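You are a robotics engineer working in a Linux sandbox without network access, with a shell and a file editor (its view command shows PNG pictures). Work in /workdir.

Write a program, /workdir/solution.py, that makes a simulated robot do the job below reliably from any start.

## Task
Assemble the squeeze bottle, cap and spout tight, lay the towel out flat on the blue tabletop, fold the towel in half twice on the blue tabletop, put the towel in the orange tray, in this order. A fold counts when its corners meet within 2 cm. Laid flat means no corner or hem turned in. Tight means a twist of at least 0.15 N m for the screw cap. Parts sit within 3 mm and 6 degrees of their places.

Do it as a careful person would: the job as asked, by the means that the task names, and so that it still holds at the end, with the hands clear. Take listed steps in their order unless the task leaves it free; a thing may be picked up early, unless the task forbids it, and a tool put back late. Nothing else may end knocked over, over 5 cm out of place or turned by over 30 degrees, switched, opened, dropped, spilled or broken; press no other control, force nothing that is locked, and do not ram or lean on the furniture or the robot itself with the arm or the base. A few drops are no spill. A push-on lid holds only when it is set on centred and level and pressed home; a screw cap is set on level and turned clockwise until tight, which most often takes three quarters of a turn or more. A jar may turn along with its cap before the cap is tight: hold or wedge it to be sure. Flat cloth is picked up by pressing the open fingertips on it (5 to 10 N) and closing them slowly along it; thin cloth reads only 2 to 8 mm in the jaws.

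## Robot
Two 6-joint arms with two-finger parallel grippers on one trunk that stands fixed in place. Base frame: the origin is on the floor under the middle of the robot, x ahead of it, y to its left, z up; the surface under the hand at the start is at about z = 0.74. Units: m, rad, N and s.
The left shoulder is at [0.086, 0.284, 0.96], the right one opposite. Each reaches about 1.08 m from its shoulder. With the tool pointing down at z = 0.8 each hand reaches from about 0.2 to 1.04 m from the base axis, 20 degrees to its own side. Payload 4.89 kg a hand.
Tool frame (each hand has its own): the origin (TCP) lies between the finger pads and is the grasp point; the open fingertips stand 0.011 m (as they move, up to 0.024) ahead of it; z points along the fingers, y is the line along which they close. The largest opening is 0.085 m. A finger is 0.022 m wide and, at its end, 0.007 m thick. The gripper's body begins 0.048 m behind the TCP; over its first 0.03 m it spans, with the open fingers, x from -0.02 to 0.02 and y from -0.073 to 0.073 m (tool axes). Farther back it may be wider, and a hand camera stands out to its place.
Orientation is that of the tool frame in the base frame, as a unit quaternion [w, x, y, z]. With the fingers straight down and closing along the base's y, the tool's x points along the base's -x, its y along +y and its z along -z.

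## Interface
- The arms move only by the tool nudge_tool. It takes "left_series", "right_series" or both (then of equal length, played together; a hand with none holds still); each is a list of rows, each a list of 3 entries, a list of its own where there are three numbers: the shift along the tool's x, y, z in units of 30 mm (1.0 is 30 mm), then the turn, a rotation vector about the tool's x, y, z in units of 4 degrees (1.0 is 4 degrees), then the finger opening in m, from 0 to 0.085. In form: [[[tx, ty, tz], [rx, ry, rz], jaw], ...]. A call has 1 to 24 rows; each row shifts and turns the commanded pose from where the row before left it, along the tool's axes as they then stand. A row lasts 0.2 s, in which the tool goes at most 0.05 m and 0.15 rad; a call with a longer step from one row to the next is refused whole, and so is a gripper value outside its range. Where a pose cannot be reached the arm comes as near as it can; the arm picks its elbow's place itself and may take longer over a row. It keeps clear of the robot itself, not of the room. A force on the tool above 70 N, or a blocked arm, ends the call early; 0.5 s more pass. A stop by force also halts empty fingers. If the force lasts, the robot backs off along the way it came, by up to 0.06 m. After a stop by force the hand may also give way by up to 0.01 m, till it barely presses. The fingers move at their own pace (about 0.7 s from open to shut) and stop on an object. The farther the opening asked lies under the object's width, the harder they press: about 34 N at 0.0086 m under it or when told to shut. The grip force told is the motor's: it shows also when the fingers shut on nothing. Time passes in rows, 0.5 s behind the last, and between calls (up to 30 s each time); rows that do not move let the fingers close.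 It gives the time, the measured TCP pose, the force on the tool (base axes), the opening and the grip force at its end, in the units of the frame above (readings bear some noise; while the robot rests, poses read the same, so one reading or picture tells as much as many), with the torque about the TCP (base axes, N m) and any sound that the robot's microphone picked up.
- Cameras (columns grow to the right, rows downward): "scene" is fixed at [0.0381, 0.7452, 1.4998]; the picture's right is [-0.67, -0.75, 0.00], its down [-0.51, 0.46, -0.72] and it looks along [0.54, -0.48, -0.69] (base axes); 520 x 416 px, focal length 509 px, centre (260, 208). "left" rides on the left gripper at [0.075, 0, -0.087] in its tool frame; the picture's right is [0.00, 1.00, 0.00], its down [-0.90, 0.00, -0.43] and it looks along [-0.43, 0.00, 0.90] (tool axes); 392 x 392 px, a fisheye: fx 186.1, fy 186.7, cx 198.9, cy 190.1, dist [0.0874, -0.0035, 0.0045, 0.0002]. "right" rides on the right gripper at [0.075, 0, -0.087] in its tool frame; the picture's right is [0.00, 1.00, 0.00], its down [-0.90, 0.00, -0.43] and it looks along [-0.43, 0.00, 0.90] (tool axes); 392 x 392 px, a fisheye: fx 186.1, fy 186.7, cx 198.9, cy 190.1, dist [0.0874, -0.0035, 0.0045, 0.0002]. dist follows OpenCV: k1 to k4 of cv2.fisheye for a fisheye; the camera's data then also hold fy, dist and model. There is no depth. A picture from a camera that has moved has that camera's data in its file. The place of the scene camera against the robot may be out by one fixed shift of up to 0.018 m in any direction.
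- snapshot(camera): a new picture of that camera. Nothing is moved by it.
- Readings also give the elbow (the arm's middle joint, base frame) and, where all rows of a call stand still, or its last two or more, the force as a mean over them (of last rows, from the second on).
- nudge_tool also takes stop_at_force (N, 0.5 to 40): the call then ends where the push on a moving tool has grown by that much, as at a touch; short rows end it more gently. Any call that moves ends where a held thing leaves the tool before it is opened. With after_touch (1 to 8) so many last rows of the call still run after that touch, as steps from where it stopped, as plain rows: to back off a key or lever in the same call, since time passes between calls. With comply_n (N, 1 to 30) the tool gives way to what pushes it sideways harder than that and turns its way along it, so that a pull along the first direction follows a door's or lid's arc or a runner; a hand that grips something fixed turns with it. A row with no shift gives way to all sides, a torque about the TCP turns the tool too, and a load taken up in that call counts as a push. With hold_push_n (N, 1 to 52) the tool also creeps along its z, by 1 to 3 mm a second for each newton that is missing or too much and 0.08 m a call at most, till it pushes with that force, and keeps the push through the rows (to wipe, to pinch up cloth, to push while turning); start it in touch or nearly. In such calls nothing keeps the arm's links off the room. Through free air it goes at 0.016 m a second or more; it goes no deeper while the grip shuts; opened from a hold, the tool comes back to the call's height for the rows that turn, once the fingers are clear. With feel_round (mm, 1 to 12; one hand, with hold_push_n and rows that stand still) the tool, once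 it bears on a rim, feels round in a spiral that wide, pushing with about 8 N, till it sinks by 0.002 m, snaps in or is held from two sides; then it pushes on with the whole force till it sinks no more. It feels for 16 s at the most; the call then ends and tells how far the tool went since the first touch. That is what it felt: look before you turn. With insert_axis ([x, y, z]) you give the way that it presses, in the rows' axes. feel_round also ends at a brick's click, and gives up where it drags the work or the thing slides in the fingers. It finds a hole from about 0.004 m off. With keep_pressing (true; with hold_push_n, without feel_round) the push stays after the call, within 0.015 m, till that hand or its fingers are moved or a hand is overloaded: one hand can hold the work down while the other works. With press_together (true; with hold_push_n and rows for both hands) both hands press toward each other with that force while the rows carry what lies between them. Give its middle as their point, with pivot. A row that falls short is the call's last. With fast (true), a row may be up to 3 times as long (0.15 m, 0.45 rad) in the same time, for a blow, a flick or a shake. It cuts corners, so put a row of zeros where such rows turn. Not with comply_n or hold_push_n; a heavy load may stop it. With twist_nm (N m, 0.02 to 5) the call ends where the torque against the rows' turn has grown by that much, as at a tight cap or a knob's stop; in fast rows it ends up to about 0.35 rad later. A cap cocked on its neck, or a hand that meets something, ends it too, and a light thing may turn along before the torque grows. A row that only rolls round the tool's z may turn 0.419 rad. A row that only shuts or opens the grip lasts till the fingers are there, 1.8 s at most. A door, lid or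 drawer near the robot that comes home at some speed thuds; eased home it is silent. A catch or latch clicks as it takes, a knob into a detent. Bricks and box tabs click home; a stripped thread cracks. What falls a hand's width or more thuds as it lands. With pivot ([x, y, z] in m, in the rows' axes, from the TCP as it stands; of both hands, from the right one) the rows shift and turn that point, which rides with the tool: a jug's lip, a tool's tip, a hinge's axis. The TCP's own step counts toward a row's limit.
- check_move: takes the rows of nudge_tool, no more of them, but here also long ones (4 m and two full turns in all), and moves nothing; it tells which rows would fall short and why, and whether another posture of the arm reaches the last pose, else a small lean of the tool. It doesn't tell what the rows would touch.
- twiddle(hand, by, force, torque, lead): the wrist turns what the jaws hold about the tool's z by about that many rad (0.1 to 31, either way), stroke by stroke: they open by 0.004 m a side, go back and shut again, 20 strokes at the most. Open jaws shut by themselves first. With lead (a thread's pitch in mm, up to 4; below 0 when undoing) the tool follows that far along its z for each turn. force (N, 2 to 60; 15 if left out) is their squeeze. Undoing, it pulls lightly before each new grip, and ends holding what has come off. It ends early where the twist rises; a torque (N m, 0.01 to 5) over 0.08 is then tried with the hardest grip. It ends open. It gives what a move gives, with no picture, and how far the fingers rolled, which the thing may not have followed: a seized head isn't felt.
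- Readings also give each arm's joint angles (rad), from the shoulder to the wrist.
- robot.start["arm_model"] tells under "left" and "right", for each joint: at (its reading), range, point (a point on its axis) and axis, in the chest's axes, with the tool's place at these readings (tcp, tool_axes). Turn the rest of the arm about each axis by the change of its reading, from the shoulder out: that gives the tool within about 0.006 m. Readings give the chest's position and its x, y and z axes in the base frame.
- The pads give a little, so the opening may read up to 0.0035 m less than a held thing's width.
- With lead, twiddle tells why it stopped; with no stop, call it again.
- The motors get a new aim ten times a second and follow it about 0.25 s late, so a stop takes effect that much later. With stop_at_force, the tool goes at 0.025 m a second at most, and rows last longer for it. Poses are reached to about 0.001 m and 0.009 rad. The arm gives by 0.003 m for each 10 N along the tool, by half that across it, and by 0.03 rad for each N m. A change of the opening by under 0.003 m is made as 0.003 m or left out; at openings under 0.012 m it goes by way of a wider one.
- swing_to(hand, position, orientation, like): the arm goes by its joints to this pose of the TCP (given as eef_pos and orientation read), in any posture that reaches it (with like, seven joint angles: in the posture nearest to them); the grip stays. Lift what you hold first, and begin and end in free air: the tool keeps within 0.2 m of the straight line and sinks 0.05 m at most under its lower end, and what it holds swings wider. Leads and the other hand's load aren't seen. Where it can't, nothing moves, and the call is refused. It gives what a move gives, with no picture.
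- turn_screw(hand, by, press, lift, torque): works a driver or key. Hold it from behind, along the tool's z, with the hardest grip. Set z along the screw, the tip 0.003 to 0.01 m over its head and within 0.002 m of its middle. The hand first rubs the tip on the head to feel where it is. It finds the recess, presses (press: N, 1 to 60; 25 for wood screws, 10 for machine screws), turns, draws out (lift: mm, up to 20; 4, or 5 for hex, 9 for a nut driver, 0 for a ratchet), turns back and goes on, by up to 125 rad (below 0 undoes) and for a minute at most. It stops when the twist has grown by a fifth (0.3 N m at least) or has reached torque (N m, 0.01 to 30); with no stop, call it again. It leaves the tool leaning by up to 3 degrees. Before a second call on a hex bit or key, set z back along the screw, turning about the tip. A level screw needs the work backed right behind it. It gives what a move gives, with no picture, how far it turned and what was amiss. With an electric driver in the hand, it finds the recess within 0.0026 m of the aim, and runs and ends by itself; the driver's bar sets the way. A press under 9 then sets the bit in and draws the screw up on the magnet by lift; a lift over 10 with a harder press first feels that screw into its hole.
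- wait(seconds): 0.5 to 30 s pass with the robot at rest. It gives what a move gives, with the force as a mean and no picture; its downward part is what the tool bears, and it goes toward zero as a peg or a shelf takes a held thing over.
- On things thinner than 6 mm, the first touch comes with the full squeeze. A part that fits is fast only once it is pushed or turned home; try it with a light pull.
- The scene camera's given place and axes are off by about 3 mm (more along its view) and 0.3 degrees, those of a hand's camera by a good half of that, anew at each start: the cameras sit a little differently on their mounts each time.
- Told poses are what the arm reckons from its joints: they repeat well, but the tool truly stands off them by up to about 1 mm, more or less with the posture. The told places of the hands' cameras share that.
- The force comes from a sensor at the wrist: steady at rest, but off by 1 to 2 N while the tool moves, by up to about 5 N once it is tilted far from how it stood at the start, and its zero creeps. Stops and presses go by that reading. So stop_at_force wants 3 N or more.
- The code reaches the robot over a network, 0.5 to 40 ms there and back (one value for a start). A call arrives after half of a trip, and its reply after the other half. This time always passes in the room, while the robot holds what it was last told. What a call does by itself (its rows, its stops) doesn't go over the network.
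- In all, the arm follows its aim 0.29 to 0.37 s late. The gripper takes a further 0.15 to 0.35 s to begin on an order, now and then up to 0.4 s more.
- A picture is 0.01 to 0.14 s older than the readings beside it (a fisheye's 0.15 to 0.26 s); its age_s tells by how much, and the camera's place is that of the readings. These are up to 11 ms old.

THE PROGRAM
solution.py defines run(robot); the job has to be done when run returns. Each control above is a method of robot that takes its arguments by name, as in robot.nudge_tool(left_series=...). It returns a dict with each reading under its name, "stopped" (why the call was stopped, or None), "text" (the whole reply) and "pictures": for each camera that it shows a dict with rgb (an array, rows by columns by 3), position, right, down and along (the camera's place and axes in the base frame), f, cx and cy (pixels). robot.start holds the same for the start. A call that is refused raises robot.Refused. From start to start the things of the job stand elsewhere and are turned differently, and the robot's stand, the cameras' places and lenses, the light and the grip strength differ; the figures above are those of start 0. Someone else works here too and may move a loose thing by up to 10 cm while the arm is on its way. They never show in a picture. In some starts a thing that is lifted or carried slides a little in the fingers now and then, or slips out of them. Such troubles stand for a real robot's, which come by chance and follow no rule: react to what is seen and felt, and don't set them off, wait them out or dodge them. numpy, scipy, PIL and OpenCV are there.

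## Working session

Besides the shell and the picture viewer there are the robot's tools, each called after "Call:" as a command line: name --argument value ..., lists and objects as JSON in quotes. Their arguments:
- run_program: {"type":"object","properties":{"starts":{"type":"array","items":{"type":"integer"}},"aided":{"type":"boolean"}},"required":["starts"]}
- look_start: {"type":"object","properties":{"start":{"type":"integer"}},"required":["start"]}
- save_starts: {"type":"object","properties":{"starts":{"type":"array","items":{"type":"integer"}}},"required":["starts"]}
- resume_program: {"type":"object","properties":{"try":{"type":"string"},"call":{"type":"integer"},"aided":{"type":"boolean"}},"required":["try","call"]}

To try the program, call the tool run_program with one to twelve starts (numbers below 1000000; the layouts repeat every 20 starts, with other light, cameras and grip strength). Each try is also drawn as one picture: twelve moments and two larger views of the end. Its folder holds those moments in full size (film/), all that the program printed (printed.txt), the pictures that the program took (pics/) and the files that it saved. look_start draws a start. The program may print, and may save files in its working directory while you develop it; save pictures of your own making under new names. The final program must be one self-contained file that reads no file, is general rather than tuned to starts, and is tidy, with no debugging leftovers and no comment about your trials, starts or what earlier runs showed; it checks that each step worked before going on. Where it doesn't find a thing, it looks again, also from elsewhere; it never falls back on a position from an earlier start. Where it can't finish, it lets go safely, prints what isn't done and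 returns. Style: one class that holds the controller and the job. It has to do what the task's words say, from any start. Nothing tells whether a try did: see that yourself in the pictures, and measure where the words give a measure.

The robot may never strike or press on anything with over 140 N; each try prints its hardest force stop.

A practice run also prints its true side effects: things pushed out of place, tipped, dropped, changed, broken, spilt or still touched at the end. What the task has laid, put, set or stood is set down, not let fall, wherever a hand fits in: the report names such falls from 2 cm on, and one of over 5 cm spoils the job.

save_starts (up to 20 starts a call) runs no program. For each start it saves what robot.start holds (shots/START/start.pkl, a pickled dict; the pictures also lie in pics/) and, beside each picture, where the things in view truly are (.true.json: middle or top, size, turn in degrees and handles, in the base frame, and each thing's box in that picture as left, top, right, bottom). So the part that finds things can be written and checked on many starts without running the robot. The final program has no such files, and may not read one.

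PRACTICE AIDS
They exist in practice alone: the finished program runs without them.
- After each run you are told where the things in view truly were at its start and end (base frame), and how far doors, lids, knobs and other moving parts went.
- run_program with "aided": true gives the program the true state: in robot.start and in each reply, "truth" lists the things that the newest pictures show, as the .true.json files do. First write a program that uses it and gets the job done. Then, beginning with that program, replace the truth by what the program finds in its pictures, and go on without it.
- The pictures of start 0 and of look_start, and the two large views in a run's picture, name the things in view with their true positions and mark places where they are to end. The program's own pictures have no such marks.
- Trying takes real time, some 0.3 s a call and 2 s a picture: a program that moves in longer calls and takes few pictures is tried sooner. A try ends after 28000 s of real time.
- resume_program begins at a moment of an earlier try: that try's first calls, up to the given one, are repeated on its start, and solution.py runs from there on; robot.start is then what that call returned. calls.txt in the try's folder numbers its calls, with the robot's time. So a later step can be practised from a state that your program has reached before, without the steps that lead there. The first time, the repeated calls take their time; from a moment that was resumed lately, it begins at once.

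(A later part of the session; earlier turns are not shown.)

```bash
cd /workdir && cat src/a_head.py src/b_motion.py
```

```text
"""Assemble the squeeze bottle, lay the towel out, fold it twice and put it in the tray."""
from types import SimpleNamespace

import cv2
import numpy as np
from scipy.optimize import least_squares
from scipy.spatial.transform import Rotation

HANDS = ("left", "right")
SIDE = {"left": 1.0, "right": -1.0}
UP = np.array([0.0, 0.0, 1.0])
LEFT = np.array([0.0, 1.0])
TABLE = 0.74
OPEN = 0.085
TIPS = 0.024
TRAVEL = TABLE + 0.23
ARM_BASE = {"left": np.array([0.06, 0.42]), "right": np.array([0.06, -0.42])}
TOWEL_LONG, TOWEL_SHORT, MARGIN = 0.435, 0.316, 0.021

# Heights of the bottle's parts where they stand and where they belong.
NECK, SEATED_TUBE, TIGHT_CAP = TABLE + 0.128, TABLE + 0.130, TABLE + 0.140
LOOSE_TUBE, LOOSE_CAP, COLLAR = TABLE + 0.126, TABLE + 0.025, TABLE + 0.062

# Round marks: the radii of a dark middle and of the lighter band round it.
MOUTH = (0.006, 0.009, 0.010, 0.012)
BORE = (0.0, 0.002, 0.004, 0.009)
CAP_HOLE = (0.0, 0.003, 0.005, 0.009)

Failed = RuntimeError


def unit(v):
    v = np.asarray(v, float)
    return v / np.linalg.norm(v)


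def norm(v):
    return float(np.linalg.norm(v))


def at(xy, z):
    return np.array([xy[0], xy[1], z], float)


def across(v):
    """The plane vector turned a quarter to the left."""
    return np.array([-v[1], v[0]], float)


def heading(v):
    return float(np.arctan2(v[1], v[0]))


def wrap(angle):
    return (angle + np.pi) % (2 * np.pi) - np.pi


def turned(axis, angle):
    return Rotation.from_rotvec(unit(axis) * angle).as_matrix()


def down(yaw=0.0):
    """Tool axes with the fingers down and the camera looking along yaw."""
    return turned(UP, yaw) @ np.diag([-1.0, 1.0, -1.0])


def leaned(axes, toward, angle):
    """The axes with the fingertips swung by angle toward a direction of the plane."""
    return turned([toward[1], -toward[0], 0.0], angle) @ axes


def within_reach(hand, position):
    """The position, drawn in toward the arm's base as far as a hand that points down needs it."""
    offset = position[:2] - ARM_BASE[hand]
    limit = np.sqrt(0.835 - (position[2] - 0.71) ** 2)
    return at(ARM_BASE[hand] + offset * min(1.0, limit / norm(offset)), position[2])


def project(pic, points):
    """Pixels (column, row) of base-frame points in a hand camera's picture."""
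    d = np.asarray(points, float) - pic["position"]
    x, y, z = d @ pic["right"], d @ pic["down"], d @ pic["along"]
    r = np.hypot(x, y) + 1e-12
    t = np.arctan2(r, z)
    s = t * (1 + np.polyval([*pic["dist"][::-1], 0.0], t * t)) / r
    return np.stack([pic["cx"] - 0.5 + pic["f"] * x * s, pic["cy"] - 0.5 + pic["fy"] * y * s], -1)


def unhidden(pic, uv):
    """Which pixels show the room, not the open gripper or the lens's rim."""
    u, v = (uv[..., 0] - pic["cx"]) / pic["f"], (uv[..., 1] - pic["cy"]) / pic["fy"]
    rows, columns = pic["rgb"].shape[:2]
    inside = (uv[..., 0] > 1) & (uv[..., 0] < columns - 2) & (uv[..., 1] > 1) & (uv[..., 1] < rows - 2)
    return inside & (np.hypot(u, v) < 1.15) & ((v < 0.12) | (pic["open"] & (np.abs(u) < 0.3) & (v < 0.56)))


def colours(rgb):
    """Log red over blue, log green over blue and log brightness."""
    log = np.log(rgb.astype(np.float32) + 6)
    return np.stack([log[..., 0] - log[..., 2], log[..., 1] - log[..., 2], log.mean(-1)], -1)


def table_colour(pic):
    """The colour of the tabletop, which is the bluest large thing in any view."""
    c = colours(cv2.GaussianBlur(pic["rgb"], (0, 0), 1.5))[::2, ::2].reshape(-1, 3)
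    c = c[c[:, 2] > 4.3]
    return np.median(c[c[:, 0] < np.percentile(c[:, 0], 8) + 0.12], axis=0)


def plan_view(pic, centre, half, cell, z=TABLE):
    """The picture laid on a level plane, with its colours relative to the tabletop's."""
    steps = half - (np.arange(round(2 * half / cell)) + 0.5) * cell
    xy = np.stack(np.meshgrid(centre[0] + steps, centre[1] + steps, indexing="ij"), -1)
    uv = project(pic, np.dstack([xy, np.full(xy.shape[:2], z)])).astype(np.float32)
    rgb = cv2.remap(cv2.GaussianBlur(pic["rgb"], (0, 0), 0.6), uv[..., 0], uv[..., 1], cv2.INTER_LINEAR)
    warm, green, light = np.moveaxis(colours(rgb) - table_colour(pic), -1, 0)
    seen = unhidden(pic, uv)
    return SimpleNamespace(
        xy=xy, cell=cell, eye=pic["position"], rgb=rgb, seen=seen, warm=warm, green=green, light=light,
        blue=seen & (warm < 0.2) & (green < 0.3) & (light > -0.9),
        red=seen & (warm - green > 0.6) & (green < 0.48),
        orange=seen & (warm > 0.9) & (green > 0.52),
        yellow=seen & (warm > 0.65) & (green > 0.62 * warm),
        cap=seen & (green - warm > 0.3))


def sample(view, image, points):
    """The values of an image of a plan view at points of the plane."""
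    index = np.round((view.xy[0, 0] - points) / view.cell).astype(int).clip(0, len(image) - 1)
    return image[index[..., 0], index[..., 1]]


def band_kernel(cell, inner, outer, sector=None):
    """A filter that averages over a ring, or over one eighth of it."""
    steps = np.arange(-round(outer / cell), round(outer / cell) + 1) * cell
    x, y = np.meshgrid(steps, steps, indexing="ij")
    kernel = (np.hypot(x, y) >= inner) & (np.hypot(x, y) <= outer)
    if sector is not None and inner > 0:
        kernel &= np.abs(wrap(np.arctan2(y, x) - sector * np.pi / 4)) <= np.pi / 8
    return (kernel / kernel.sum()).astype(np.float32)


def band_mean(view, image, inner, outer, sector=None):
    return cv2.filter2D(image.astype(np.float32), -1, band_kernel(view.cell, inner, outer, sector))


def peaks(view, score, least, apart=0.03):
    """The places where a score is highest, best first."""
    score, found = score.copy(), []
    while score.max() > least and len(found) < 3:
        found.append(view.xy.reshape(-1, 2)[score.argmax()])
        score[np.linalg.norm(view.xy - found[-1], axis=-1) < apart] = least
    return found


def find_mark(pic, guess, z, radii, reach):
    """The middle of a round mark at height z within reach of a guess, or None."""
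    view = plan_view(pic, guess, reach + 0.015, 0.0004, z)
    inner, outer = (np.array([band_mean(view, view.light, *band, k) for k in range(8)]) for band in (radii[:2], radii[2:]))
    contrast = np.sort(outer - inner, axis=0)
    if radii is CAP_HOLE:
        coloured = band_mean(view, view.cap, 0.004, 0.014) > 0.6
    else:
        coloured = band_mean(view, view.seen & (np.abs(view.warm - 0.36) < 0.14), 0.0, 0.0105) > 0.9
    even = (contrast[:3].mean(0) - 2 * outer.std(0)) * (coloured & (np.linalg.norm(view.xy - guess, axis=-1) < reach))
    if even.max() < 0.19:
        return None
    near = np.linalg.norm(view.xy - view.xy.reshape(-1, 2)[even.argmax()], axis=-1) < 0.003
    score = contrast.mean(0)[near]
    return np.average(view.xy[near], axis=0, weights=(score - 0.7 * score.max()).clip(0))


def find_spout(pic, guess, reach):
    """The middle of the spout's collar and the heading of its nozzle, seen from straight above, or None."""
    view = plan_view(pic, guess, reach + 0.03, 0.0004, COLLAR)
    stout = band_mean(view, view.yellow, 0.0, 0.0065) * (band_mean(view, view.cap, 0.0, 0.02) < 0.02)
    stout[np.linalg.norm(view.xy - guess, axis=-1) > reach] = 0
    if stout.max() < 0.7:
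        return None
    spout = blob(view.yellow, stout == stout.max())
    stem = view.xy[spout & (stout > 0.9 * stout.max())].mean(0)
    nozzle = view.xy[spout & (np.linalg.norm(view.xy - stem, axis=-1) > 0.009)]
    if len(nozzle) < 30:
        return None
    along = unit(nozzle.mean(0) - stem)
    back = np.percentile((view.xy[spout] - stem) @ along, 0.7)
    return stem + (back + 0.006) * along, heading(along)


def bottle_likeness(pic, places):
    """How well the picture fits a bottle that stands at each of the places, and where it can tell."""
    rows, columns = pic["rgb"].shape[:2]
    warm = (colours(cv2.GaussianBlur(pic["rgb"], (0, 0), 0.6)) - table_colour(pic))[..., 0]
    white, blue = np.abs(warm - 0.36) < 0.14, warm < 0.2
    ray = places - pic["position"][:2]
    side = ray[..., ::-1] * [-1, 1] / (np.linalg.norm(ray, axis=-1, keepdims=True) + 1e-9)

    def share(mask, spots):
        uv = np.array([project(pic, np.dstack([places + offset * side, np.full(places.shape[:2], TABLE + z)]))
                       for offset, z in spots])
        hit = mask[uv[..., 1].round().astype(int).clip(0, rows - 1), uv[..., 0].round().astype(int).clip(0, columns - 1)]
        return hit.mean(0), unhidden(pic, uv).all(0)

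    inside, seen = share(white, [(s * 0.022, z) for s in (-1, 0, 1) for z in (0.003, 0.03, 0.09)] + [(0, 0.11), (0, 0.127)])
    beside, _ = share(blue, [(s * 0.037, z) for s in (-1, 1) for z in (0.003, 0.03, 0.06, 0.09)])
    return inside ** 3 * (0.3 + 0.7 * beside), seen


def disc(size):
    size = max(1, round(size)) | 1
    return cv2.getStructuringElement(cv2.MORPH_ELLIPSE, (size, size))


def opened(mask, size):
    return cv2.morphologyEx(mask.astype(np.uint8), cv2.MORPH_OPEN, disc(size)) > 0


def hull(mask):
    if not mask.any():
        return mask
    return cv2.fillConvexPoly(np.zeros(mask.shape, np.uint8), cv2.convexHull(cv2.findNonZero(mask.astype(np.uint8))), 1) > 0


def grown(mask, size):
    return cv2.dilate(mask.astype(np.uint8), disc(size)) > 0


def filled(mask):
    outlines, _ = cv2.findContours(mask.astype(np.uint8), cv2.RETR_EXTERNAL, cv2.CHAIN_APPROX_NONE)
    return cv2.drawContours(np.zeros(mask.shape, np.uint8), outlines, -1, 1, -1) > 0


def blob(mask, weight):
    """The connected part of mask that holds the most of weight; empty if none holds any."""
    count, labels = cv2.connectedComponents(mask.astype(np.uint8))
    score = np.bincount(labels[mask & weight], minlength=count)
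    return (labels == score.argmax()) & mask


def outline(view, mask):
    """The points round a connected mask, in order."""
    lines, _ = cv2.findContours(mask.astype(np.uint8), cv2.RETR_EXTERNAL, cv2.CHAIN_APPROX_NONE)
    line = max(lines, key=len)[:, 0]
    return view.xy[line[:, 1], line[:, 0]]


def farthest(points, direction, depth=0.001):
    """The middle of the points that lie farthest along a direction."""
    reach = points @ unit(direction)
    best = points[reach.argmax()]
    return points[(reach >= reach.max() - depth) & (np.linalg.norm(points - best, axis=1) < 0.02)].mean(0)


def fit_line(points):
    middle = points.mean(0)
    return middle, np.linalg.svd(points - middle, full_matrices=False)[2][0]


def fit_box(points):
    """Middle, long axis, length and width of the smallest rectangle round the points."""
    (x, y), (a, b), angle = cv2.minAreaRect((points * 1000).astype(np.float32))
    axis = np.array([np.cos(np.radians(angle)), np.sin(np.radians(angle))])
    return np.array([x, y]) / 1000, axis if a >= b else across(axis), max(a, b) / 1000, min(a, b) / 1000


def inside(box, points, margin=0.0):
    offset = points - box.middle
    return (np.abs(offset @ box.axis) < box.length / 2 + margin) & (np.abs(offset @ across(box.axis)) < box.width / 2 + margin)


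def behind(view, box):
    """Where a box that stands on the table covers a plan view."""
    shares = np.linspace(0, box.height / (view.eye[2] - TABLE), 3)
    return np.any([inside(box, view.xy + (view.eye[:2] - view.xy) * s, 0.004) for s in shares], axis=0)


def measure_towel(view, mask):
    """The box round the towel's outline, the outline's corners (far or near, left or right) and how well they fill the box."""
    rim = outline(view, mask)
    middle, axis, _, _ = fit_box(rim)
    axis = max(axis, across(axis), key=lambda a: abs(a[1]))
    left = axis * np.sign(axis[1])
    far = -across(left)
    depth, breadth = np.ptp(rim @ far), np.ptp(rim @ left)
    corners = {(i, j): farthest(rim, i * far + j * left) for i in (-1, 1) for j in (-1, 1)}
    blunt = max(norm(middle + (i * depth * far + j * breadth * left) / 2 - c) for (i, j), c in corners.items())
    area = mask.sum() * view.cell ** 2
    return SimpleNamespace(view=view, mask=mask, stripes=opened(view.red & mask, 9), rim=rim, middle=middle, left=left, far=far,
                           corners=corners, depth=depth, breadth=breadth, blunt=blunt, fill=area / (depth * breadth),
                           spread=area / (TOWEL_LONG * TOWEL_SHORT))


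def hem_lies_out(towel, end):
    """Whether the near (-1) or far (1) hem shows at full length, with its whole white margin outside the stripe."""
    right, left = towel.corners[end, -1], towel.corners[end, 1]
    if norm(left - right) < TOWEL_LONG - 0.012:
        return False
    along = unit(left - right)
    steps, offsets = np.arange(0.006, norm(left - right) - 0.006, 0.004), np.arange(-0.07, 0.05, 0.001)
    points = right + steps[:, None, None] * along - end * offsets[None, :, None] * across(along)
    hem, stripe = (np.where(sample(towel.view, image, points), offsets, np.nan) for image in (towel.mask, towel.stripes))
    return bool((np.fmax.reduce(hem, axis=1) - np.fmax.reduce(stripe, axis=1) >= MARGIN - 0.005).all())


def stripe_ends(towel):
    """A spot just inside the right and the left end of each piece of stripe that shows."""
    count, labels = cv2.connectedComponents(towel.stripes.astype(np.uint8))
    for label in range(1, count):
        points = towel.view.xy[labels == label]
        middle, along = fit_line(points)
        reach = (points - middle) @ along * np.copysign(1, along[1])
        yield [points[s * reach > (s * reach).max() - 0.024].mean(0) for s in (-1, 1)]


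class Job:
    """The controller of both arms and the steps of the job."""

    def __init__(self, robot):
        self.robot = robot
        self.now = robot.start
        self.jaw = {h: OPEN if self.width(h) > 0.08 else 0.0 for h in HANDS}
        self.mount = {h: np.zeros(3) for h in HANDS}
        self.map = None
        self.edge = None
        self.places = {}
        self.held_end, self.misses = 1, 0
        self.done = [False] * 4

    # ---- readings and motion ----

    def call(self, name, **arguments):
        reply = getattr(self.robot, name)(**arguments)
        if "left_eef_pos" in reply:
            self.now = reply
        return reply

    def pos(self, hand):
        return np.array(self.now[hand + "_eef_pos"], float)

    def axes(self, hand):
        return Rotation.from_quat(np.roll(self.now[hand + "_orientation"], -1)).as_matrix()

    def width(self, hand):
        return self.now[hand + "_grip_width"]

    def force(self, hand):
        return np.array(self.now[hand + "_force"], float)

    def picture(self, hand):
        pic = dict(self.call("snapshot", camera=hand)["pictures"][hand], open=self.width(hand) > 0.08)
        pic["position"] = pic["position"] + self.axes(hand) @ self.mount[hand]
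        return pic

    def rows(self, hand, poses):
        """The rows that lead from the hand's present pose through (position, axes, jaw) poses."""
        p, r = self.pos(hand), self.axes(hand)
        rows = []
        for q, s, jaw in poses:
            turn = Rotation.from_matrix(r.T @ s).as_rotvec() / np.radians(4)
            rows.append([(r.T @ (q - p) / 0.03).tolist(), turn.tolist(), float(jaw)])
            p, r = q, s
        return rows

    def sampled(self, stations, step, turn):
        """Stations ({hand: (position, axes, jaw)}, any of them None to keep it) cut into rows' worth of poses."""
        last = {h: (self.pos(h), self.axes(h), self.jaw[h]) for h in HANDS if any(h in s for s in stations)}
        poses = []
        for station in stations:
            goal = {h: tuple(old if new is None else np.asarray(new, float)
                             for old, new in zip(last[h], (*station.get(h, ()), None, None, None))) for h in last}
            spin = {h: [Rotation.from_matrix(pose[h][1] @ down().T).as_rotvec() for pose in (last, goal)] for h in last}
            length = max(max(norm(goal[h][0] - last[h][0]) / step, norm(spin[h][1] - spin[h][0]) / turn) for h in last)
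            count = max(1, int(np.ceil(length - 1e-6)))
            for t in np.arange(1, count + 1) / count:
                poses.append({h: ((1 - t) * last[h][0] + t * goal[h][0],
                                  Rotation.from_rotvec((1 - t) * spin[h][0] + t * spin[h][1]).as_matrix() @ down(),
                                  goal[h][2]) for h in last})
            last = goal
        return poses

    def play(self, series, **options):
        """Run {hand: rows}. True if a touch or twist that was asked for ended it; any other stop is an error."""
        stopped = self.call("nudge_tool", **{h + "_series": rows for h, rows in series.items()}, **options)["stopped"]
        self.jaw.update({h: rows[-1][2] for h, rows in series.items()})
        if stopped and "asked" not in stopped:
            raise Failed(stopped)
        return bool(stopped)

    def miss(self, station):
        return max(max(norm(self.pos(h) - p), 0.05 * Rotation.from_matrix(self.axes(h).T @ r).magnitude())
                   for h, (p, r, _) in station.items())

    def move(self, *stations, step=0.04, turn=0.115, rest=0, within=0.005, **options):
        """Go through the stations in straight lines. True if a touch that was asked for ended it."""
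        poses = self.sampled(stations, step, turn)
        poses += poses[-1:] * rest
        for first in range(0, len(poses), 24):
            part = poses[first:first + 24]
            if self.play({h: self.rows(h, [p[h] for p in part]) for h in part[0]}, **options):
                return True
            if self.miss(part[-1]) > within:
                self.call("wait", seconds=0.5)
            if self.miss(part[-1]) > 0.03:
                raise Failed("a pose is out of reach")
        if self.miss(poses[-1]) > within:
            mend = self.sampled(poses[-1:] * 2, step, turn)[:24]
            if self.play({h: self.rows(h, [p[h] for p in mend]) for h in mend[0]}, **options):
                return True
            if self.miss(poses[-1]) > 0.012:
                raise Failed("a pose is out of reach")
        return False

    def go(self, hand, position=None, axes=None, jaw=None, **options):
        return self.move({hand: (position, axes, jaw)}, **options)

    def shift(self, hand, by, **options):
        return self.go(hand, self.pos(hand) + by, **options)

    def stand(self, hand, jaws, **options):
        """Rows that only set the fingers."""
        return self.play({hand: [[[0, 0, 0], [0, 0, 0], float(w)] for w in jaws]}, **options)

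    def lower(self, hand, z, force=4, step=0.003):
        """Go straight down to z at most. True if the hand met something."""
        return self.go(hand, at(self.pos(hand), z), step=step, stop_at_force=force)

    def can_reach(self, *stations):
        """Whether the arms get through the stations in straight lines."""
        series = {h + "_series": self.rows(h, [(*s[h][:2], self.jaw[h]) for s in stations]) for h in stations[0]}
        return "fall short" not in self.call("check_move", **series)["text"]

    def rise(self, height, hands=HANDS):
        low = {h: (within_reach(h, at(self.pos(h), height)),) for h in hands if self.pos(h)[2] < height - 0.005}
        if low:
            self.move(low, step=0.03)

    def travel(self, hand, position, axes, jaw=None, height=TRAVEL, **options):
        """Go up, across and down to a pose."""
        level = max(height, position[2])
        self.move({hand: (within_reach(hand, at(self.pos(hand), max(level, self.pos(hand)[2]))),)},
                  {hand: (within_reach(hand, at(position, level)), axes, jaw)}, {hand: (position,)}, rest=1, **options)

    def parked(self, hand):
        return np.array([0.40, SIDE[hand] * 0.52, TABLE + 0.30]), down(), OPEN
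```

```bash
cd /workdir && cat src/e_towel.py
```

```text
    # ---- seeing the towel ----

    def look_down(self, centre):
        """A picture from high above a place, taken with the nearer hand while the other is parked."""
        hand, other = ("right", "left") if centre[1] < self.lane() + 0.15 else ("left", "right")
        self.rise(TABLE + 0.17)
        self.move({hand: (within_reach(hand, at(centre, TABLE + 0.28) + [0.075, 0, 0]), down(), OPEN), other: self.parked(other)}, rest=1)
        return self.picture(hand)

    def see_towel(self, centre):
        """The towel's shape as seen from above a place, or None if it isn't near there."""
        view = plan_view(self.look_down(centre), centre, 0.40, 0.001)
        depth = view.xy[..., 0] - self.edge
        pale = view.seen & (depth > 0.003) & (depth < 0.45) & (view.warm > 0.19) & (view.green < 0.5) & ~grown(view.orange, 4)
        tray = behind(view, self.places["tray"])
        pale &= ~tray | hull(opened(tray & pale & (view.warm < 0.6) & (view.light > 0), 5))
        if "holder" in self.places:
            pale &= ~behind(view, self.places["holder"])
        mask = filled(blob(opened(pale, 4), opened(view.red, 5) & ~grown(view.orange, 15)))
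        return measure_towel(view, mask) if mask.sum() > 5000 else None

    def find_towel(self, expected):
        """See the towel from above its middle, wherever it lies."""
        for centre in (expected, self.in_lane(0.18), self.places["tray"].middle, self.in_lane(0.18) + 0.3 * LEFT):
            towel = self.see_towel(centre)
            if towel is not None and (abs(towel.middle - centre) > [0.13, 0.1]).any():
                towel = self.see_towel(towel.middle)
            if towel is not None:
                return towel
        raise Failed("the towel is not in sight")

    def folds_in(self, towel):
        """0 for a towel that lies flat, 1 and 2 for one that is neatly folded so often, else None."""
        if towel.fill < 0.93 or towel.blunt > 0.02 or towel.rim[:, 0].min() < self.edge + 0.012:
            return None
        if towel.depth > TOWEL_SHORT - 0.006 and hem_lies_out(towel, -1) and hem_lies_out(towel, 1):
            return 0
        if abs(towel.depth - TOWEL_SHORT / 2 - 0.004) < 0.009 and hem_lies_out(towel, -1):
            return 1
        if abs(towel.depth - TOWEL_LONG / 2 - 0.009) < 0.012 and abs(towel.breadth - TOWEL_SHORT / 2 - 0.006) < 0.013:
            return 2
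        return None

    def note(self, *a):
        pass

    # ---- handling cloth ----

    def pair(self, middle, left, half, height):
        """A station with the hands side by side along left, shutting across it, the fingertips at that height.

        The cameras stand outward, and hands that are close together lean apart.
        """
        lean = np.clip(2.3 * (0.12 - half), 0.0, 0.25)
        axes = {h: leaned(down(heading(-SIDE[h] * left)), -SIDE[h] * left, lean) for h in HANDS}
        return {h: (at(middle + SIDE[h] * half * left, TABLE + height) - TIPS * r[:, 2], r) for h, r in axes.items()}

    def between(self, right, left):
        """A station with the fingertips on the table at two spots."""
        return self.pair((left + right) / 2, unit(left - right), norm(left - right) / 2, 0.0)

    def in_lane(self, depth):
        return np.array([self.edge + depth, self.lane()])

    def half_span(self):
        tips = [self.pos(h) + TIPS * self.axes(h)[:, 2] for h in HANDS]
        return norm(tips[0] - tips[1]) / 2

    def press(self, station, opening):
        """Bring the fingertips down on the cloth at a station that has them on the table."""
        self.move({h: (at(p, max(self.pos(h)[2], TABLE + 0.1)), r, opening) for h, (p, r) in station.items()},
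                  {h: (p + 0.025 * UP,) for h, (p, r) in station.items()}, rest=1, within=0.002)
        self.move({h: (p + 0.004 * UP, r) for h, (p, r) in station.items()}, step=0.005, stop_at_force=5)

    def pinch(self, station, opening=0.04, push=7, least=0.001):
        """Press the open fingers on the cloth and shut them along it."""
        self.press(station, opening)
        jaws = [*[opening] * 5, *np.arange(opening, 0.001, -0.005), 0, 0, 0]
        self.play({h: [[[0, 0, 0], [0, 0, 0], float(w)] for w in jaws] for h in station}, hold_push_n=push)
        self.expect_cloth(station, least)

    def scoop(self, hand, spot, inward):
        """Pin all layers at a spot with one finger, and sweep their edge against it with the other."""
        opening, axes = 0.042, down(heading(across(inward)))
        self.press({hand: (at(spot - inward * opening / 2, TABLE + TIPS), axes)}, opening)
        sense = np.sign(axes[:2, 1] @ inward)
        gaps = [*[opening] * 4, *np.repeat(np.arange(opening, 0.0115, -0.005), 2), 0.005, 0.005, 0.005]
        self.play({hand: [[[0, float(sense * (old - new) / 2 / 0.03), 0], [0, 0, 0], float(new if new > 0.01 else 0.0)]
                          for old, new in zip([opening] + gaps, gaps)]}, hold_push_n=8)
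        self.expect_cloth([hand], 0.003)

    def expect_cloth(self, hands, least=0.001):
        if any(self.width(h) < least for h in hands):
            raise Failed("the towel is not in the fingers")

    def let_go(self, hands, outward, opening=0.045):
        """Open the fingers away from the cloth's body and lift them off."""
        start = {h: self.pos(h) for h in hands}
        self.move(*[{h: (start[h] + at(outward, 0) * w / 2, None, w) for h in hands} for w in (0.014, 0.024, 0.034, opening)], rest=3)
        self.move({h: (self.pos(h) + 0.08 * UP,) for h in hands}, step=0.02)

    def lay(self, half, start, end, length, step=0.014):
        """Lay down cloth that hangs by that length from both hands: its lower end is set down and dragged, the rest follows."""
        way = np.sign(end - start)
        spare = abs(end - start) - length
        path = [(start, length + 0.03), (start + 0.01 * way, length + 0.01), (start + 0.06 * way, length - 0.02),
                (start + (0.06 + spare) * way, length - 0.04), (end - 0.015 * way, 0.024), (end, 0.009)]
        stations = [self.pair(self.in_lane(depth), LEFT, half, height) for depth, height in path]
        self.move(stations[0], step=0.025, rest=4)
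        self.expect_cloth(HANDS)
        self.move(*stations[1:], step=step)
        self.let_go(HANDS, (way, 0))

    def set_down(self):
        """Put whatever cloth is held up down in the lane and open the hands."""
        holding = [h for h in HANDS if 0.001 < self.width(h) < 0.02 and self.pos(h)[2] > TABLE + 0.06]
        idle = [h for h in HANDS if h not in holding]
        if idle:
            self.move({h: (None, None, max(0.05, self.jaw[h])) for h in idle}, rest=1, within=1)
            self.rise(TABLE + 0.17, idle)
        if len(holding) == 2:
            half = self.half_span()
            self.move(self.pair(self.in_lane(0.10), LEFT, half, 0.2), self.pair(self.in_lane(0.28), LEFT, half, 0.012), step=0.02)
        elif holding:
            hand, side = holding[0], SIDE[holding[0]] * LEFT
            self.move({idle[0]: self.parked(idle[0]), hand: (within_reach(hand, at(self.pos(hand), TABLE + 0.33)),)}, step=0.03)
            self.move({hand: (at(self.in_lane(0.2) - 0.08 * side, TABLE + 0.33), down(heading(-side)))},
                      {hand: (at(self.in_lane(0.2) + 0.19 * side, TABLE + TIPS + 0.012),)}, step=0.02)
        if holding:
            self.let_go(holding, (0, 0))

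    # ---- laying the towel out ----

    def spread(self, towel, attempt):
        """One step toward a towel that lies flat in the lane."""
        in_tray = inside(self.places["tray"], towel.view.xy[towel.mask]).mean()
        far = max(towel.corners[1, s][0] for s in (-1, 1)) - self.edge
        if in_tray > 0.03 or abs(towel.rim[:, 1] - self.lane()).max() > 0.31:
            self.fetch(towel)
        elif hem_lies_out(towel, 1) and towel.spread > 0.72 and far < TOWEL_SHORT:
            self.slide(towel)
        else:
            self.hang_out(towel, attempt)

    def fetch(self, towel):
        """Bring a towel that lies astray into the lane with one hand."""
        inmost = cv2.distanceTransform(towel.mask.astype(np.uint8), cv2.DIST_L2, 5) * towel.view.cell
        points = towel.view.xy[inmost >= min(0.03, inmost.max())]
        spot = points[np.linalg.norm(points - self.in_lane(0.2), axis=1).argmin()]
        hand = "left" if spot[1] > self.lane() else "right"
        self.move({h: self.parked(h) for h in HANDS})
        self.pinch({hand: (at(spot, TABLE + TIPS), down())}, 0.05)
        self.shift(hand, 0.1 * UP)
        self.set_down()

    def choose_hem(self, towel, end, attempt):
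        """Two spots to hang the towel by, right one first; the side, near (-1) or far (1); and whether they end a stripe."""
        whole = {}
        for right, left in stripe_ends(towel):
            if norm(left - right) > TOWEL_LONG - 0.055 and min(right[0], left[0]) > self.edge + 0.03:
                whole[int(np.sign((towel.middle - right) @ across(left - right)))] = right, left
        if whole:
            end = end if end in whole else -end
            return *whole[end], end, True
        view = towel.view
        usable = view.xy[..., 0] > self.edge + 0.04
        aside = 0.8 + 0.4 * np.sin(2.0 * attempt)
        stripes, body = towel.stripes & ~grown(~view.red, 7), ~grown(~towel.mask, 31 + 10 * (attempt % 3))
        for area, ahead in ((stripes, end), (body, end), (body, 0), (towel.mask, 0))[self.misses > 1:]:
            points = view.xy[area & usable]
            if len(points):
                right, left = farthest(points, (ahead, -aside), 0.01), farthest(points, (0.6 * ahead, 1), 0.01)
                if left[1] - right[1] > 0.11:
                    return right, left, end, False
        return None

    def hang_out(self, towel, attempt):
        """Hang the towel by two spots, pull them taut and lay it down with them at its near or far end.

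        The hem that trails comes to lie straight. A nearly flat towel is let go with its near hem just over the
        table's edge, where it drops open.
        """
        choice = self.choose_hem(towel, -self.held_end, attempt)
        if choice is None:
            return self.fetch(towel)
        right, left, end, whole = choice
        self.note("hang", end, right, left, whole)
        self.misses += 1
        self.pinch(self.between(right, left), 0.04 if whole else 0.045 + 0.005 * (attempt % 3))
        self.held_end, self.misses = end, 0
        length, middle = TOWEL_SHORT - 0.052, self.in_lane(0.2)
        self.move({h: (self.pos(h) + 0.05 * UP,) for h in HANDS}, self.pair(middle, LEFT, self.half_span() - 0.005, length + 0.04), step=0.03, rest=1)
        self.move(self.pair(middle, LEFT, TOWEL_LONG / 2 + 0.01, length + 0.04), step=0.003, stop_at_force=3)
        start, stop = (0.0, 0.31) if end > 0 else (0.31, -0.012) if whole and towel.spread > 0.85 else (0.35, 0.05)
        self.lay(self.half_span() - 0.002, start, stop, length, step=0.02)

    def slide(self, towel):
        """Press shut fingers on the far corners and draw the towel away from the edge, which unrolls what trails."""
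        c = towel.corners
        along = unit(c[1, 1] - c[1, -1])
        station = self.between(*[c[1, s] + 0.03 * across(along) - s * 0.016 * along for s in (-1, 1)])
        half = norm(station["left"][0] - station["right"][0]) / 2 + 0.002
        goal = self.pair(self.in_lane(TOWEL_SHORT + 0.008), LEFT, half, 0.0)
        self.note("slide")
        self.press(station, 0.0)
        self.play({h: [[[0, 0, 0], [0, 0, 0], 0.0]] * 4 for h in HANDS}, hold_push_n=4)
        ways = {h: self.axes(h).T @ at(goal[h][0] - station[h][0], 0) for h in HANDS}
        count = int(np.clip(max(map(norm, ways.values())) / 0.006, 1, 24))
        self.play({h: [[(ways[h] / count / 0.03).tolist(), [0, 0, 0], 0.0]] * count for h in HANDS}, hold_push_n=4)
        self.move({h: (self.pos(h) + 0.05 * UP,) for h in HANDS}, step=0.02)

    # ---- folding and stowing ----

    def fold_lengthwise(self, towel):
        """Lift the towel along its middle so that the halves hang together, and lay them down."""
        c = towel.corners
        right, left = ((c[-1, s] + c[1, s]) / 2 for s in (-1, 1))
        middle, along, half = (left + right) / 2, unit(left - right), norm(left - right) / 2 - 0.012
        self.pinch(self.pair(middle, along, half, 0.0))
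        length = TOWEL_SHORT / 2 - 0.018
        self.move(self.pair(middle, along, half, length + 0.03), step=0.015)
        self.lay(half + 0.001, 0.03, 0.225, length)

    def fold_across(self, towel):
        """Lift the strip across its middle, turn it a quarter in the air and lay it down.

        The half that comes to lie underneath goes the longer way round the crease, and is given that much more.
        """
        half, length = 0.059, TOWEL_LONG / 2 - 0.02
        for sense in (1, -1):
            middle = np.mean(list(towel.corners.values()), axis=0) + 0.005 * towel.far + sense * 0.008 * towel.left
            angle = np.pi / 2 - sense * (np.pi / 2 - max(0.02, np.arctan2(sense * towel.far[1], towel.far[0])))
            lines = [np.array([np.cos(a), np.sin(a)]) for a in np.linspace(angle, np.pi / 2, 7)]
            approach = [self.pair(middle, LEFT, 0.2, 0.15), self.pair(middle, lines[0], 0.1, 0.12)]
            grip = self.pair(middle, lines[0], half, 0.0)
            turn = [self.pair(p, line, half, length + 0.04) for p, line in zip(np.linspace(middle, self.in_lane(0.04), 7), lines)]
            if self.can_reach(*approach, grip, *turn):
                break
        self.note("sense", sense)
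        self.move(*approach)
        try:
            self.pinch(grip, 0.044, 9, least=0.003)
        except Failed:
            self.let_go(HANDS, (0, 0))
            self.move(*approach[::-1])
            raise
        self.move(*turn, step=0.015, turn=0.08)
        self.lay(half, 0.04, 0.3, length)

    def put_in_tray(self, towel):
        """Take the folded towel by the middle of its last crease and draw it over the tray's near rim into the tray."""
        hand, tray, c = "right", self.places["tray"], towel.corners
        inward = across(unit(c[1, 1] - c[1, -1]))
        spot = (c[1, 1] + c[1, -1]) / 2 + 0.028 * inward
        self.scoop(hand, spot, inward)
        axes = down(heading(across(-tray.axis)))
        path = [(-0.18, 0.27), (-0.18, 0.22), (-0.11, 0.205), (-0.04, 0.165), (0.0, 0.125), (0.035, 0.08), (0.065, 0.05), (0.078, 0.018)]
        stations = [{hand: (at(tray.middle + along * tray.axis, TABLE + TIPS + height), axes)} for along, height in path]
        self.move({hand: (at(spot + 0.10 * inward, TABLE + TIPS + 0.185),)}, {hand: (at(spot + 0.12 * inward, TABLE + TIPS + 0.27),)},
                  *stations[:2], step=0.015, rest=2)
        self.expect_cloth([hand])
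        self.move(*stations[2:], step=0.012)
        self.let_go([hand], tray.axis, 0.04)

    def do_towel(self):
        """Look, take the step that the towel is ready for, and look again; start over where a fold is not neat."""
        reached, expected = None, self.in_lane(0.22)
        for attempt in range(45):
            towel = self.find_towel(expected)
            folds, expected = self.folds_in(towel), self.in_lane(0.18)
            if folds and (reached is None or folds > reached + 1):
                folds = None
            reached = folds
            self.note("folds", folds, towel.depth, towel.breadth, towel.fill, towel.blunt)
            self.done[1:] = [folds is not None, folds == 2, folds == 2 and bool(inside(self.places["tray"], towel.rim).all())]
            if all(self.done[1:]):
                return
            try:
                if folds is None:
                    self.spread(towel, attempt)
                elif folds == 0:
                    self.fold_lengthwise(towel)
                elif folds == 1:
                    self.fold_across(towel)
                else:
                    self.locate_tray()
                    self.put_in_tray(towel)
                    expected = self.places["tray"].middle
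            except Failed as error:
                self.note("mishap", error)
                self.set_down()
        raise Failed("the towel does not come right")
```

```bash
cd /workdir && cat src/c_survey.py src/d_bottle.py
```

```text
    # ---- the table as a whole ----

    def survey(self, hands=HANDS):
        """Look over the table from high up: its bare top, its front edge, the tray and where the parts may be."""
        self.rise(TABLE + 0.30, hands)
        pics = []
        for x, y in ((0.52, 0.44), (0.76, 0.54), (0.72, 0.22)):
            self.move({h: (np.array([x, SIDE[h] * y, TABLE + 0.35]), down()) for h in hands}, rest=1)
            pics += [self.picture(h) for h in hands]
        if "right" in hands:
            self.go("right", *self.parked("right"))
            self.places["tray"] = self.find_tray(pics)
        self.read_table(pics)

    def read_table(self, pics):
        views = [plan_view(pic, (0.7, 0.0), 0.85, 0.0025) for pic in pics]
        view = views[0]
        bare = opened(np.any([v.blue for v in views], axis=0), 3)
        bare = blob(bare, bare)
        x, y = view.xy[..., 0], view.xy[..., 1]
        edge = float(np.median(np.where(bare, x, 9.0).min(0)[bare.any(0)]))
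        top = (x > edge + 0.008) & (y > y[bare].min() + 0.015) & (y < y[bare].max() - 0.015)
        view.things = opened(top & ~bare, 3)
        self.map, self.edge = view, edge
        small = top & (band_mean(view, opened(view.things, 0.11 / view.cell), 0.0, 0.03) < 0.75)
        small &= np.linalg.norm(view.xy - ARM_BASE["left"], axis=-1) < 0.92
        around = small * band_mean(view, bare, 0.025, 0.055)
        uncapped = self.agreed(pics, COLLAR, "cap", 0.02) < 0.01
        self.leads = {"cap": peaks(view, self.agreed(pics, LOOSE_CAP, "cap", 0.014) * around.clip(0) ** 0.5, 0.15),
                      "spout": peaks(view, self.agreed(pics, COLLAR, "yellow", 0.007) * around * uncapped, 0.03)}
        coarse = SimpleNamespace(xy=view.xy[::2, ::2])
        likeness, seen = np.array([bottle_likeness(pic, coarse.xy) for pic in pics]).swapaxes(0, 1)
        covered = small & (band_mean(view, view.things, 0.0, 0.02) > 0.8)
        alone = covered * band_mean(view, bare, 0.04, 0.06).clip(0) ** 0.5
        self.leads["bottle"] = peaks(coarse, (likeness * seen).sum(0) / (seen.sum(0) + 0.5) * alone[::2, ::2], 0.25)

    def agreed(self, pics, z, colour, radius):
        """The share of a colour round each place at height z, as the pictures that show the place agree on it."""
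        views = [plan_view(pic, (0.7, 0.0), 0.85, 0.0025, z) for pic in pics]
        shares = np.array([band_mean(v, getattr(v, colour), 0.0, radius) for v in views])
        return (shares.clip(0) ** 0.5).sum(0) ** 2 / (np.sum([v.seen for v in views], axis=0) + 0.5) ** 2

    def find_tray(self, pics):
        """The middle of the tray and the direction of its long side."""
        views = [plan_view(pic, (0.7, 0.0), 0.85, 0.0025, TABLE + 0.035) for pic in pics]
        votes = np.sum([v.orange for v in views], axis=0)
        against = np.sum([v.blue for v in views], axis=0)
        mask = opened((votes > 0) & (against == 0), 5)
        mask = blob(mask, mask)
        middle, axis, length, width = fit_box(views[0].xy[mask]) if mask.any() else (None, None, 0, 0)
        if width < 0.18:
            raise Failed("the tray is not in sight")
        return SimpleNamespace(middle=middle, axis=axis * np.sign(axis[0]), length=length, width=width, height=0.035)

    def locate_tray(self):
        """Look at the tray again, as it may have been moved."""
        for _ in range(3):
            old = self.places["tray"].middle
            self.places["tray"] = self.find_tray([self.look_down(old)])
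            if norm(self.places["tray"].middle - old) < 0.02:
                return

    def lane(self):
        """The y of the strip beside the tray where the towel is worked on."""
        tray = self.places["tray"]
        rim = tray.middle[1] + (abs(tray.axis[0]) * tray.width + abs(tray.axis[1]) * tray.length) / 2
        return rim + TOWEL_LONG / 2 + 0.022

    def room(self, *ignored):
        """The distance of each place from the nearest thing, leaving out what lies in the (middle, radius) discs."""
        free = ~self.map.things
        for middle, radius in ignored:
            free |= np.linalg.norm(self.map.xy - middle, axis=-1) < radius
        return cv2.distanceTransform(free.astype(np.uint8), cv2.DIST_L2, 5) * self.map.cell

    def mark(self, middle, radius, taken):
        self.map.things[np.linalg.norm(self.map.xy - middle, axis=-1) < radius] = taken

    def roomy_axes(self, spot, radius):
        """Downward axes that keep the fingers and the camera clear of whatever stands round a spot."""
        room = self.room((spot, radius))
        hand = np.array([[0, 0.035], [0, -0.035], [0, 0.06], [0, -0.06], [-0.05, 0], [-0.075, 0.015], [-0.075, -0.015], [-0.095, 0]])

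        def cost(yaw):
            clear = sample(self.map, room, spot + hand @ turned(UP, yaw)[:2, :2].T)
            return ((0.04 - clear).clip(0) ** 2).sum() + 2e-5 * abs(yaw)

        return down(min(np.radians(np.arange(-135, 136, 15)), key=cost))

    # ---- finding the bottle's parts ----

    def look_at(self, name, guess):
        """Look closely near a guess with the left hand. The part's place, or None if it isn't there."""
        hand = "left"
        if name == "spout":
            self.travel(hand, within_reach(hand, at(guess, TRAVEL - 0.04) - [0, 0.075, 0]), down(-np.pi / 2))
            found = find_spout(self.picture(hand), guess, 0.05)
            if found is None:
                return None
            self.nozzle = found[1]
            return found[0]
        z, radii, height = {"bottle": (NECK, MOUTH, 0.09), "tube": (LOOSE_TUBE, BORE, 0.09), "cap": (LOOSE_CAP, CAP_HOLE, 0.17),
                            "seated tube": (SEATED_TUBE, BORE, 0.11), "tight cap": (TIGHT_CAP, CAP_HOLE, 0.10)}[name]
        self.travel(hand, within_reach(hand, at(guess, z + height) + [0.015, 0, 0]), down())
        return find_mark(self.picture(hand), guess, z, radii, 0.03)

    def pinpoint(self, name, guess):
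        """The part's place, looked at again until it lies where the camera was aimed."""
        for _ in range(3):
            place = self.look_at(name, guess)
            if place is None or norm(place - guess) < 0.006:
                return place
            guess = place
        return place

    def locate(self, name, hands=HANDS):
        """Find a part where it was last seen, else look over the table again."""
        key = {"seated tube": "bottle", "tight cap": "bottle"}.get(name, name)
        for _ in range(3):
            if name == "tube":
                spout = self.locate("spout", hands)
                guesses = [spout - 0.046 * np.array([np.cos(self.nozzle), np.sin(self.nozzle)])]
            else:
                guesses = self.leads[key]
            for guess in guesses:
                place = self.pinpoint(name, guess)
                if place is not None:
                    self.leads[key] = [place]
                    return place
            self.survey(hands)
        raise Failed(f"the {name} is not in sight")

    def calibrate(self, neck):
        """Find how the left camera truly sits, from views of the bottle's mouth with the wrist turned."""
        hand, lines, seen = "left", [], []
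        for yaw, ahead in ((np.pi / 2, 0.0), (0.0, 0.075), (-np.pi / 2, 0.0)):
            self.go(hand, at(neck, NECK + 0.09) - ahead * down(yaw)[:, 0], down(yaw), rest=2)
            pic = self.picture(hand)
            place = find_mark(pic, neck, NECK, MOUTH, 0.01)
            if place is None:
                return
            slope = (place - pic["position"][:2]) / (pic["position"][2] - NECK)
            lines.append(np.hstack([np.eye(2), -np.column_stack([np.eye(2), slope]) @ self.axes(hand)]))
            seen.append(place)
        solution = np.linalg.lstsq(np.vstack(lines), np.concatenate(seen), rcond=None)[0]
        if norm(solution[2:]) < 0.008:
            self.mount[hand] = self.mount[hand] + solution[2:]
            self.leads["bottle"] = [solution[:2]]

    # ---- the bottle ----

    def grasp(self, place, z, axes, size, squeeze=0.0):
        """Take a standing part of that size from above with the left hand, the TCP at height z."""
        hand = "left"
        self.travel(hand, at(place, z + 0.035), axes, size + 0.018, height=min(TRAVEL, self.pos(hand)[2]), within=0.0006)
        if self.lower(hand, z, step=0.005):
            raise Failed("the fingers met something on the way down")
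        self.go(hand, at(place, z), axes, within=0.0005)
        self.stand(hand, [size + 0.006, squeeze, squeeze])
        self.expect_grip(size)

    def expect_grip(self, size):
        if abs(self.width("left") - size) > 0.003:
            raise Failed("the part is not in the fingers")

    def release(self, size):
        self.stand("left", [size + 0.016] * 2)
        self.rise(TRAVEL, ["left"])

    def work_spot(self, bottle):
        """A place for the bottle near the front edge, off the towel's lane and with room for both hands."""
        room = self.room((bottle, 0.05))
        spots = np.array([(self.edge + x, self.lane() + y) for x in (0.06, 0.08, 0.10, 0.12) for y in np.arange(0.32, 0.52, 0.01)])

        def cost(spot):
            behind = spot - np.outer([0.08, 0.12, 0.16], unit(spot - ARM_BASE["right"]))
            return (30 * max(0.0, 0.11 - sample(self.map, room, spot)) + 3 * (0.04 - sample(self.map, room, behind)).clip(0).sum()
                    + 10 * max(0.0, norm(spot - ARM_BASE["right"]) - 1.04) + spot[1] + 0.5 * spot[0])

        return min(spots, key=cost)

    def place_bottle(self):
        hand = "left"
        bottle = self.locate("bottle")
        spot = self.work_spot(bottle)
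        if norm(spot - bottle) > 0.02:
            way = sample(self.map, self.room((bottle, 0.05)), np.linspace(bottle, spot, 60))
            grip = NECK + 0.01
            carry = grip + (0.012 if way.min() > 0.04 else 0.15)
            self.grasp(bottle, grip, self.roomy_axes(bottle, 0.05), 0.0246)
            self.move({hand: (at(bottle, carry),)}, {hand: (at(spot, carry),)}, {hand: (at(spot, grip + 0.012),)}, step=0.025, rest=1)
            self.lower(hand, grip - 0.006, force=3)
            self.release(0.0246)
            self.mark(bottle, 0.05, False)
            self.mark(spot, 0.035, True)
            self.leads["bottle"] = [spot]
            bottle = self.locate("bottle")
        self.calibrate(bottle)

    def fit_tube(self):
        hand = "left"
        tube = self.locate("tube")
        self.grasp(tube, LOOSE_TUBE + 0.019, down(), 0.0236, squeeze=0.018)
        neck = self.leads["bottle"][0]
        self.go(hand, at(tube, NECK + 0.165), step=0.015)
        self.go(hand, at(neck, NECK + 0.165) + [0.03, 0, 0], step=0.03, rest=2)
        seen = find_mark(self.picture(hand), neck, NECK, MOUTH, 0.03)
        if seen is None:
            raise Failed("the bottle has moved")
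        neck = neck if norm(seen - neck) < 0.0015 else seen
        self.go(hand, at(neck, NECK + 0.15), down(), within=0.0005, rest=1)
        self.go(hand, at(neck, NECK + 0.045), step=0.005, stop_at_force=3)
        self.go(hand, at(neck, NECK + 0.04), down(), within=0.0005)
        self.lower(hand, NECK + 0.018, step=0.002)
        self.release(0.0236)
        self.locate("seated tube")

    def hold_axes(self, bottle):
        toward = unit(bottle - ARM_BASE["right"])
        return leaned(down(heading(toward)), toward, np.radians(60))

    def hold_bottle(self, bottle):
        """Steady the bottle from the side with the right hand."""
        axes = self.hold_axes(bottle)
        grip = at(bottle, TABLE + 0.06) - 0.008 * axes[:, 2]
        before = grip - 0.07 * at(unit(axes[:2, 2]), 0)
        self.move({"right": (before + 0.15 * UP, axes, OPEN)}, {"right": (before,)}, rest=1)
        if self.go("right", grip, step=0.005, stop_at_force=4):
            raise Failed("the holding hand met something")
        self.stand("right", [0.07, 0.06, 0.05, 0.05])
        if self.width("right") < 0.051:
            raise Failed("the bottle is not in the holding hand")

    def free_bottle(self):
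        back = -0.07 * at(unit(self.axes("right")[:2, 2]), 0)
        self.stand("right", [0.06, OPEN, OPEN])
        self.move({"right": (self.pos("right") + back,)}, {"right": (self.pos("right") + back + 0.15 * UP,)}, step=0.02)
        self.go("right", *self.parked("right"))

    def fit_cap(self):
        hand = "left"
        cap = self.locate("cap")
        self.grasp(cap, LOOSE_CAP + 0.008, self.roomy_axes(cap, 0.025), 0.0328)
        self.mark(cap, 0.025, False)
        self.hold_bottle(self.locate("seated tube"))
        neck = self.locate("seated tube", ["left"])
        self.go(hand, at(neck, NECK + 0.043), down(), within=0.0005, rest=1)
        self.lower(hand, NECK + 0.015, step=0.002)
        self.stand(hand, [0.0] * 4, hold_push_n=6)
        self.play({hand: [[[0, 0, 0], [0, 0, 2.0], 0.0]] * 8}, hold_push_n=6, twist_nm=0.3)
        reply = self.call("twiddle", hand=hand, by=20, force=15, torque=0.25, lead=3)
        self.release(0.034)

    def fit_spout(self):
        hand = "left"
        stem = self.locate("spout", ["left"])
        self.grasp(stem, COLLAR + 0.017, down(self.nozzle), 0.0127)
        self.shift(hand, 0.02 * UP, step=0.004)
        hole = self.locate("tight cap", ["left"])
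        self.go(hand, at(hole, TIGHT_CAP + 0.044), down(), within=0.0004, rest=1)
        self.lower(hand, TIGHT_CAP + 0.02, step=0.002)
        for push in (8, 16, 24):
            self.stand(hand, [0.0] * 6, hold_push_n=push)
        self.shift(hand, 0.008 * UP, step=0.002, within=1)
        self.release(0.0127)
```

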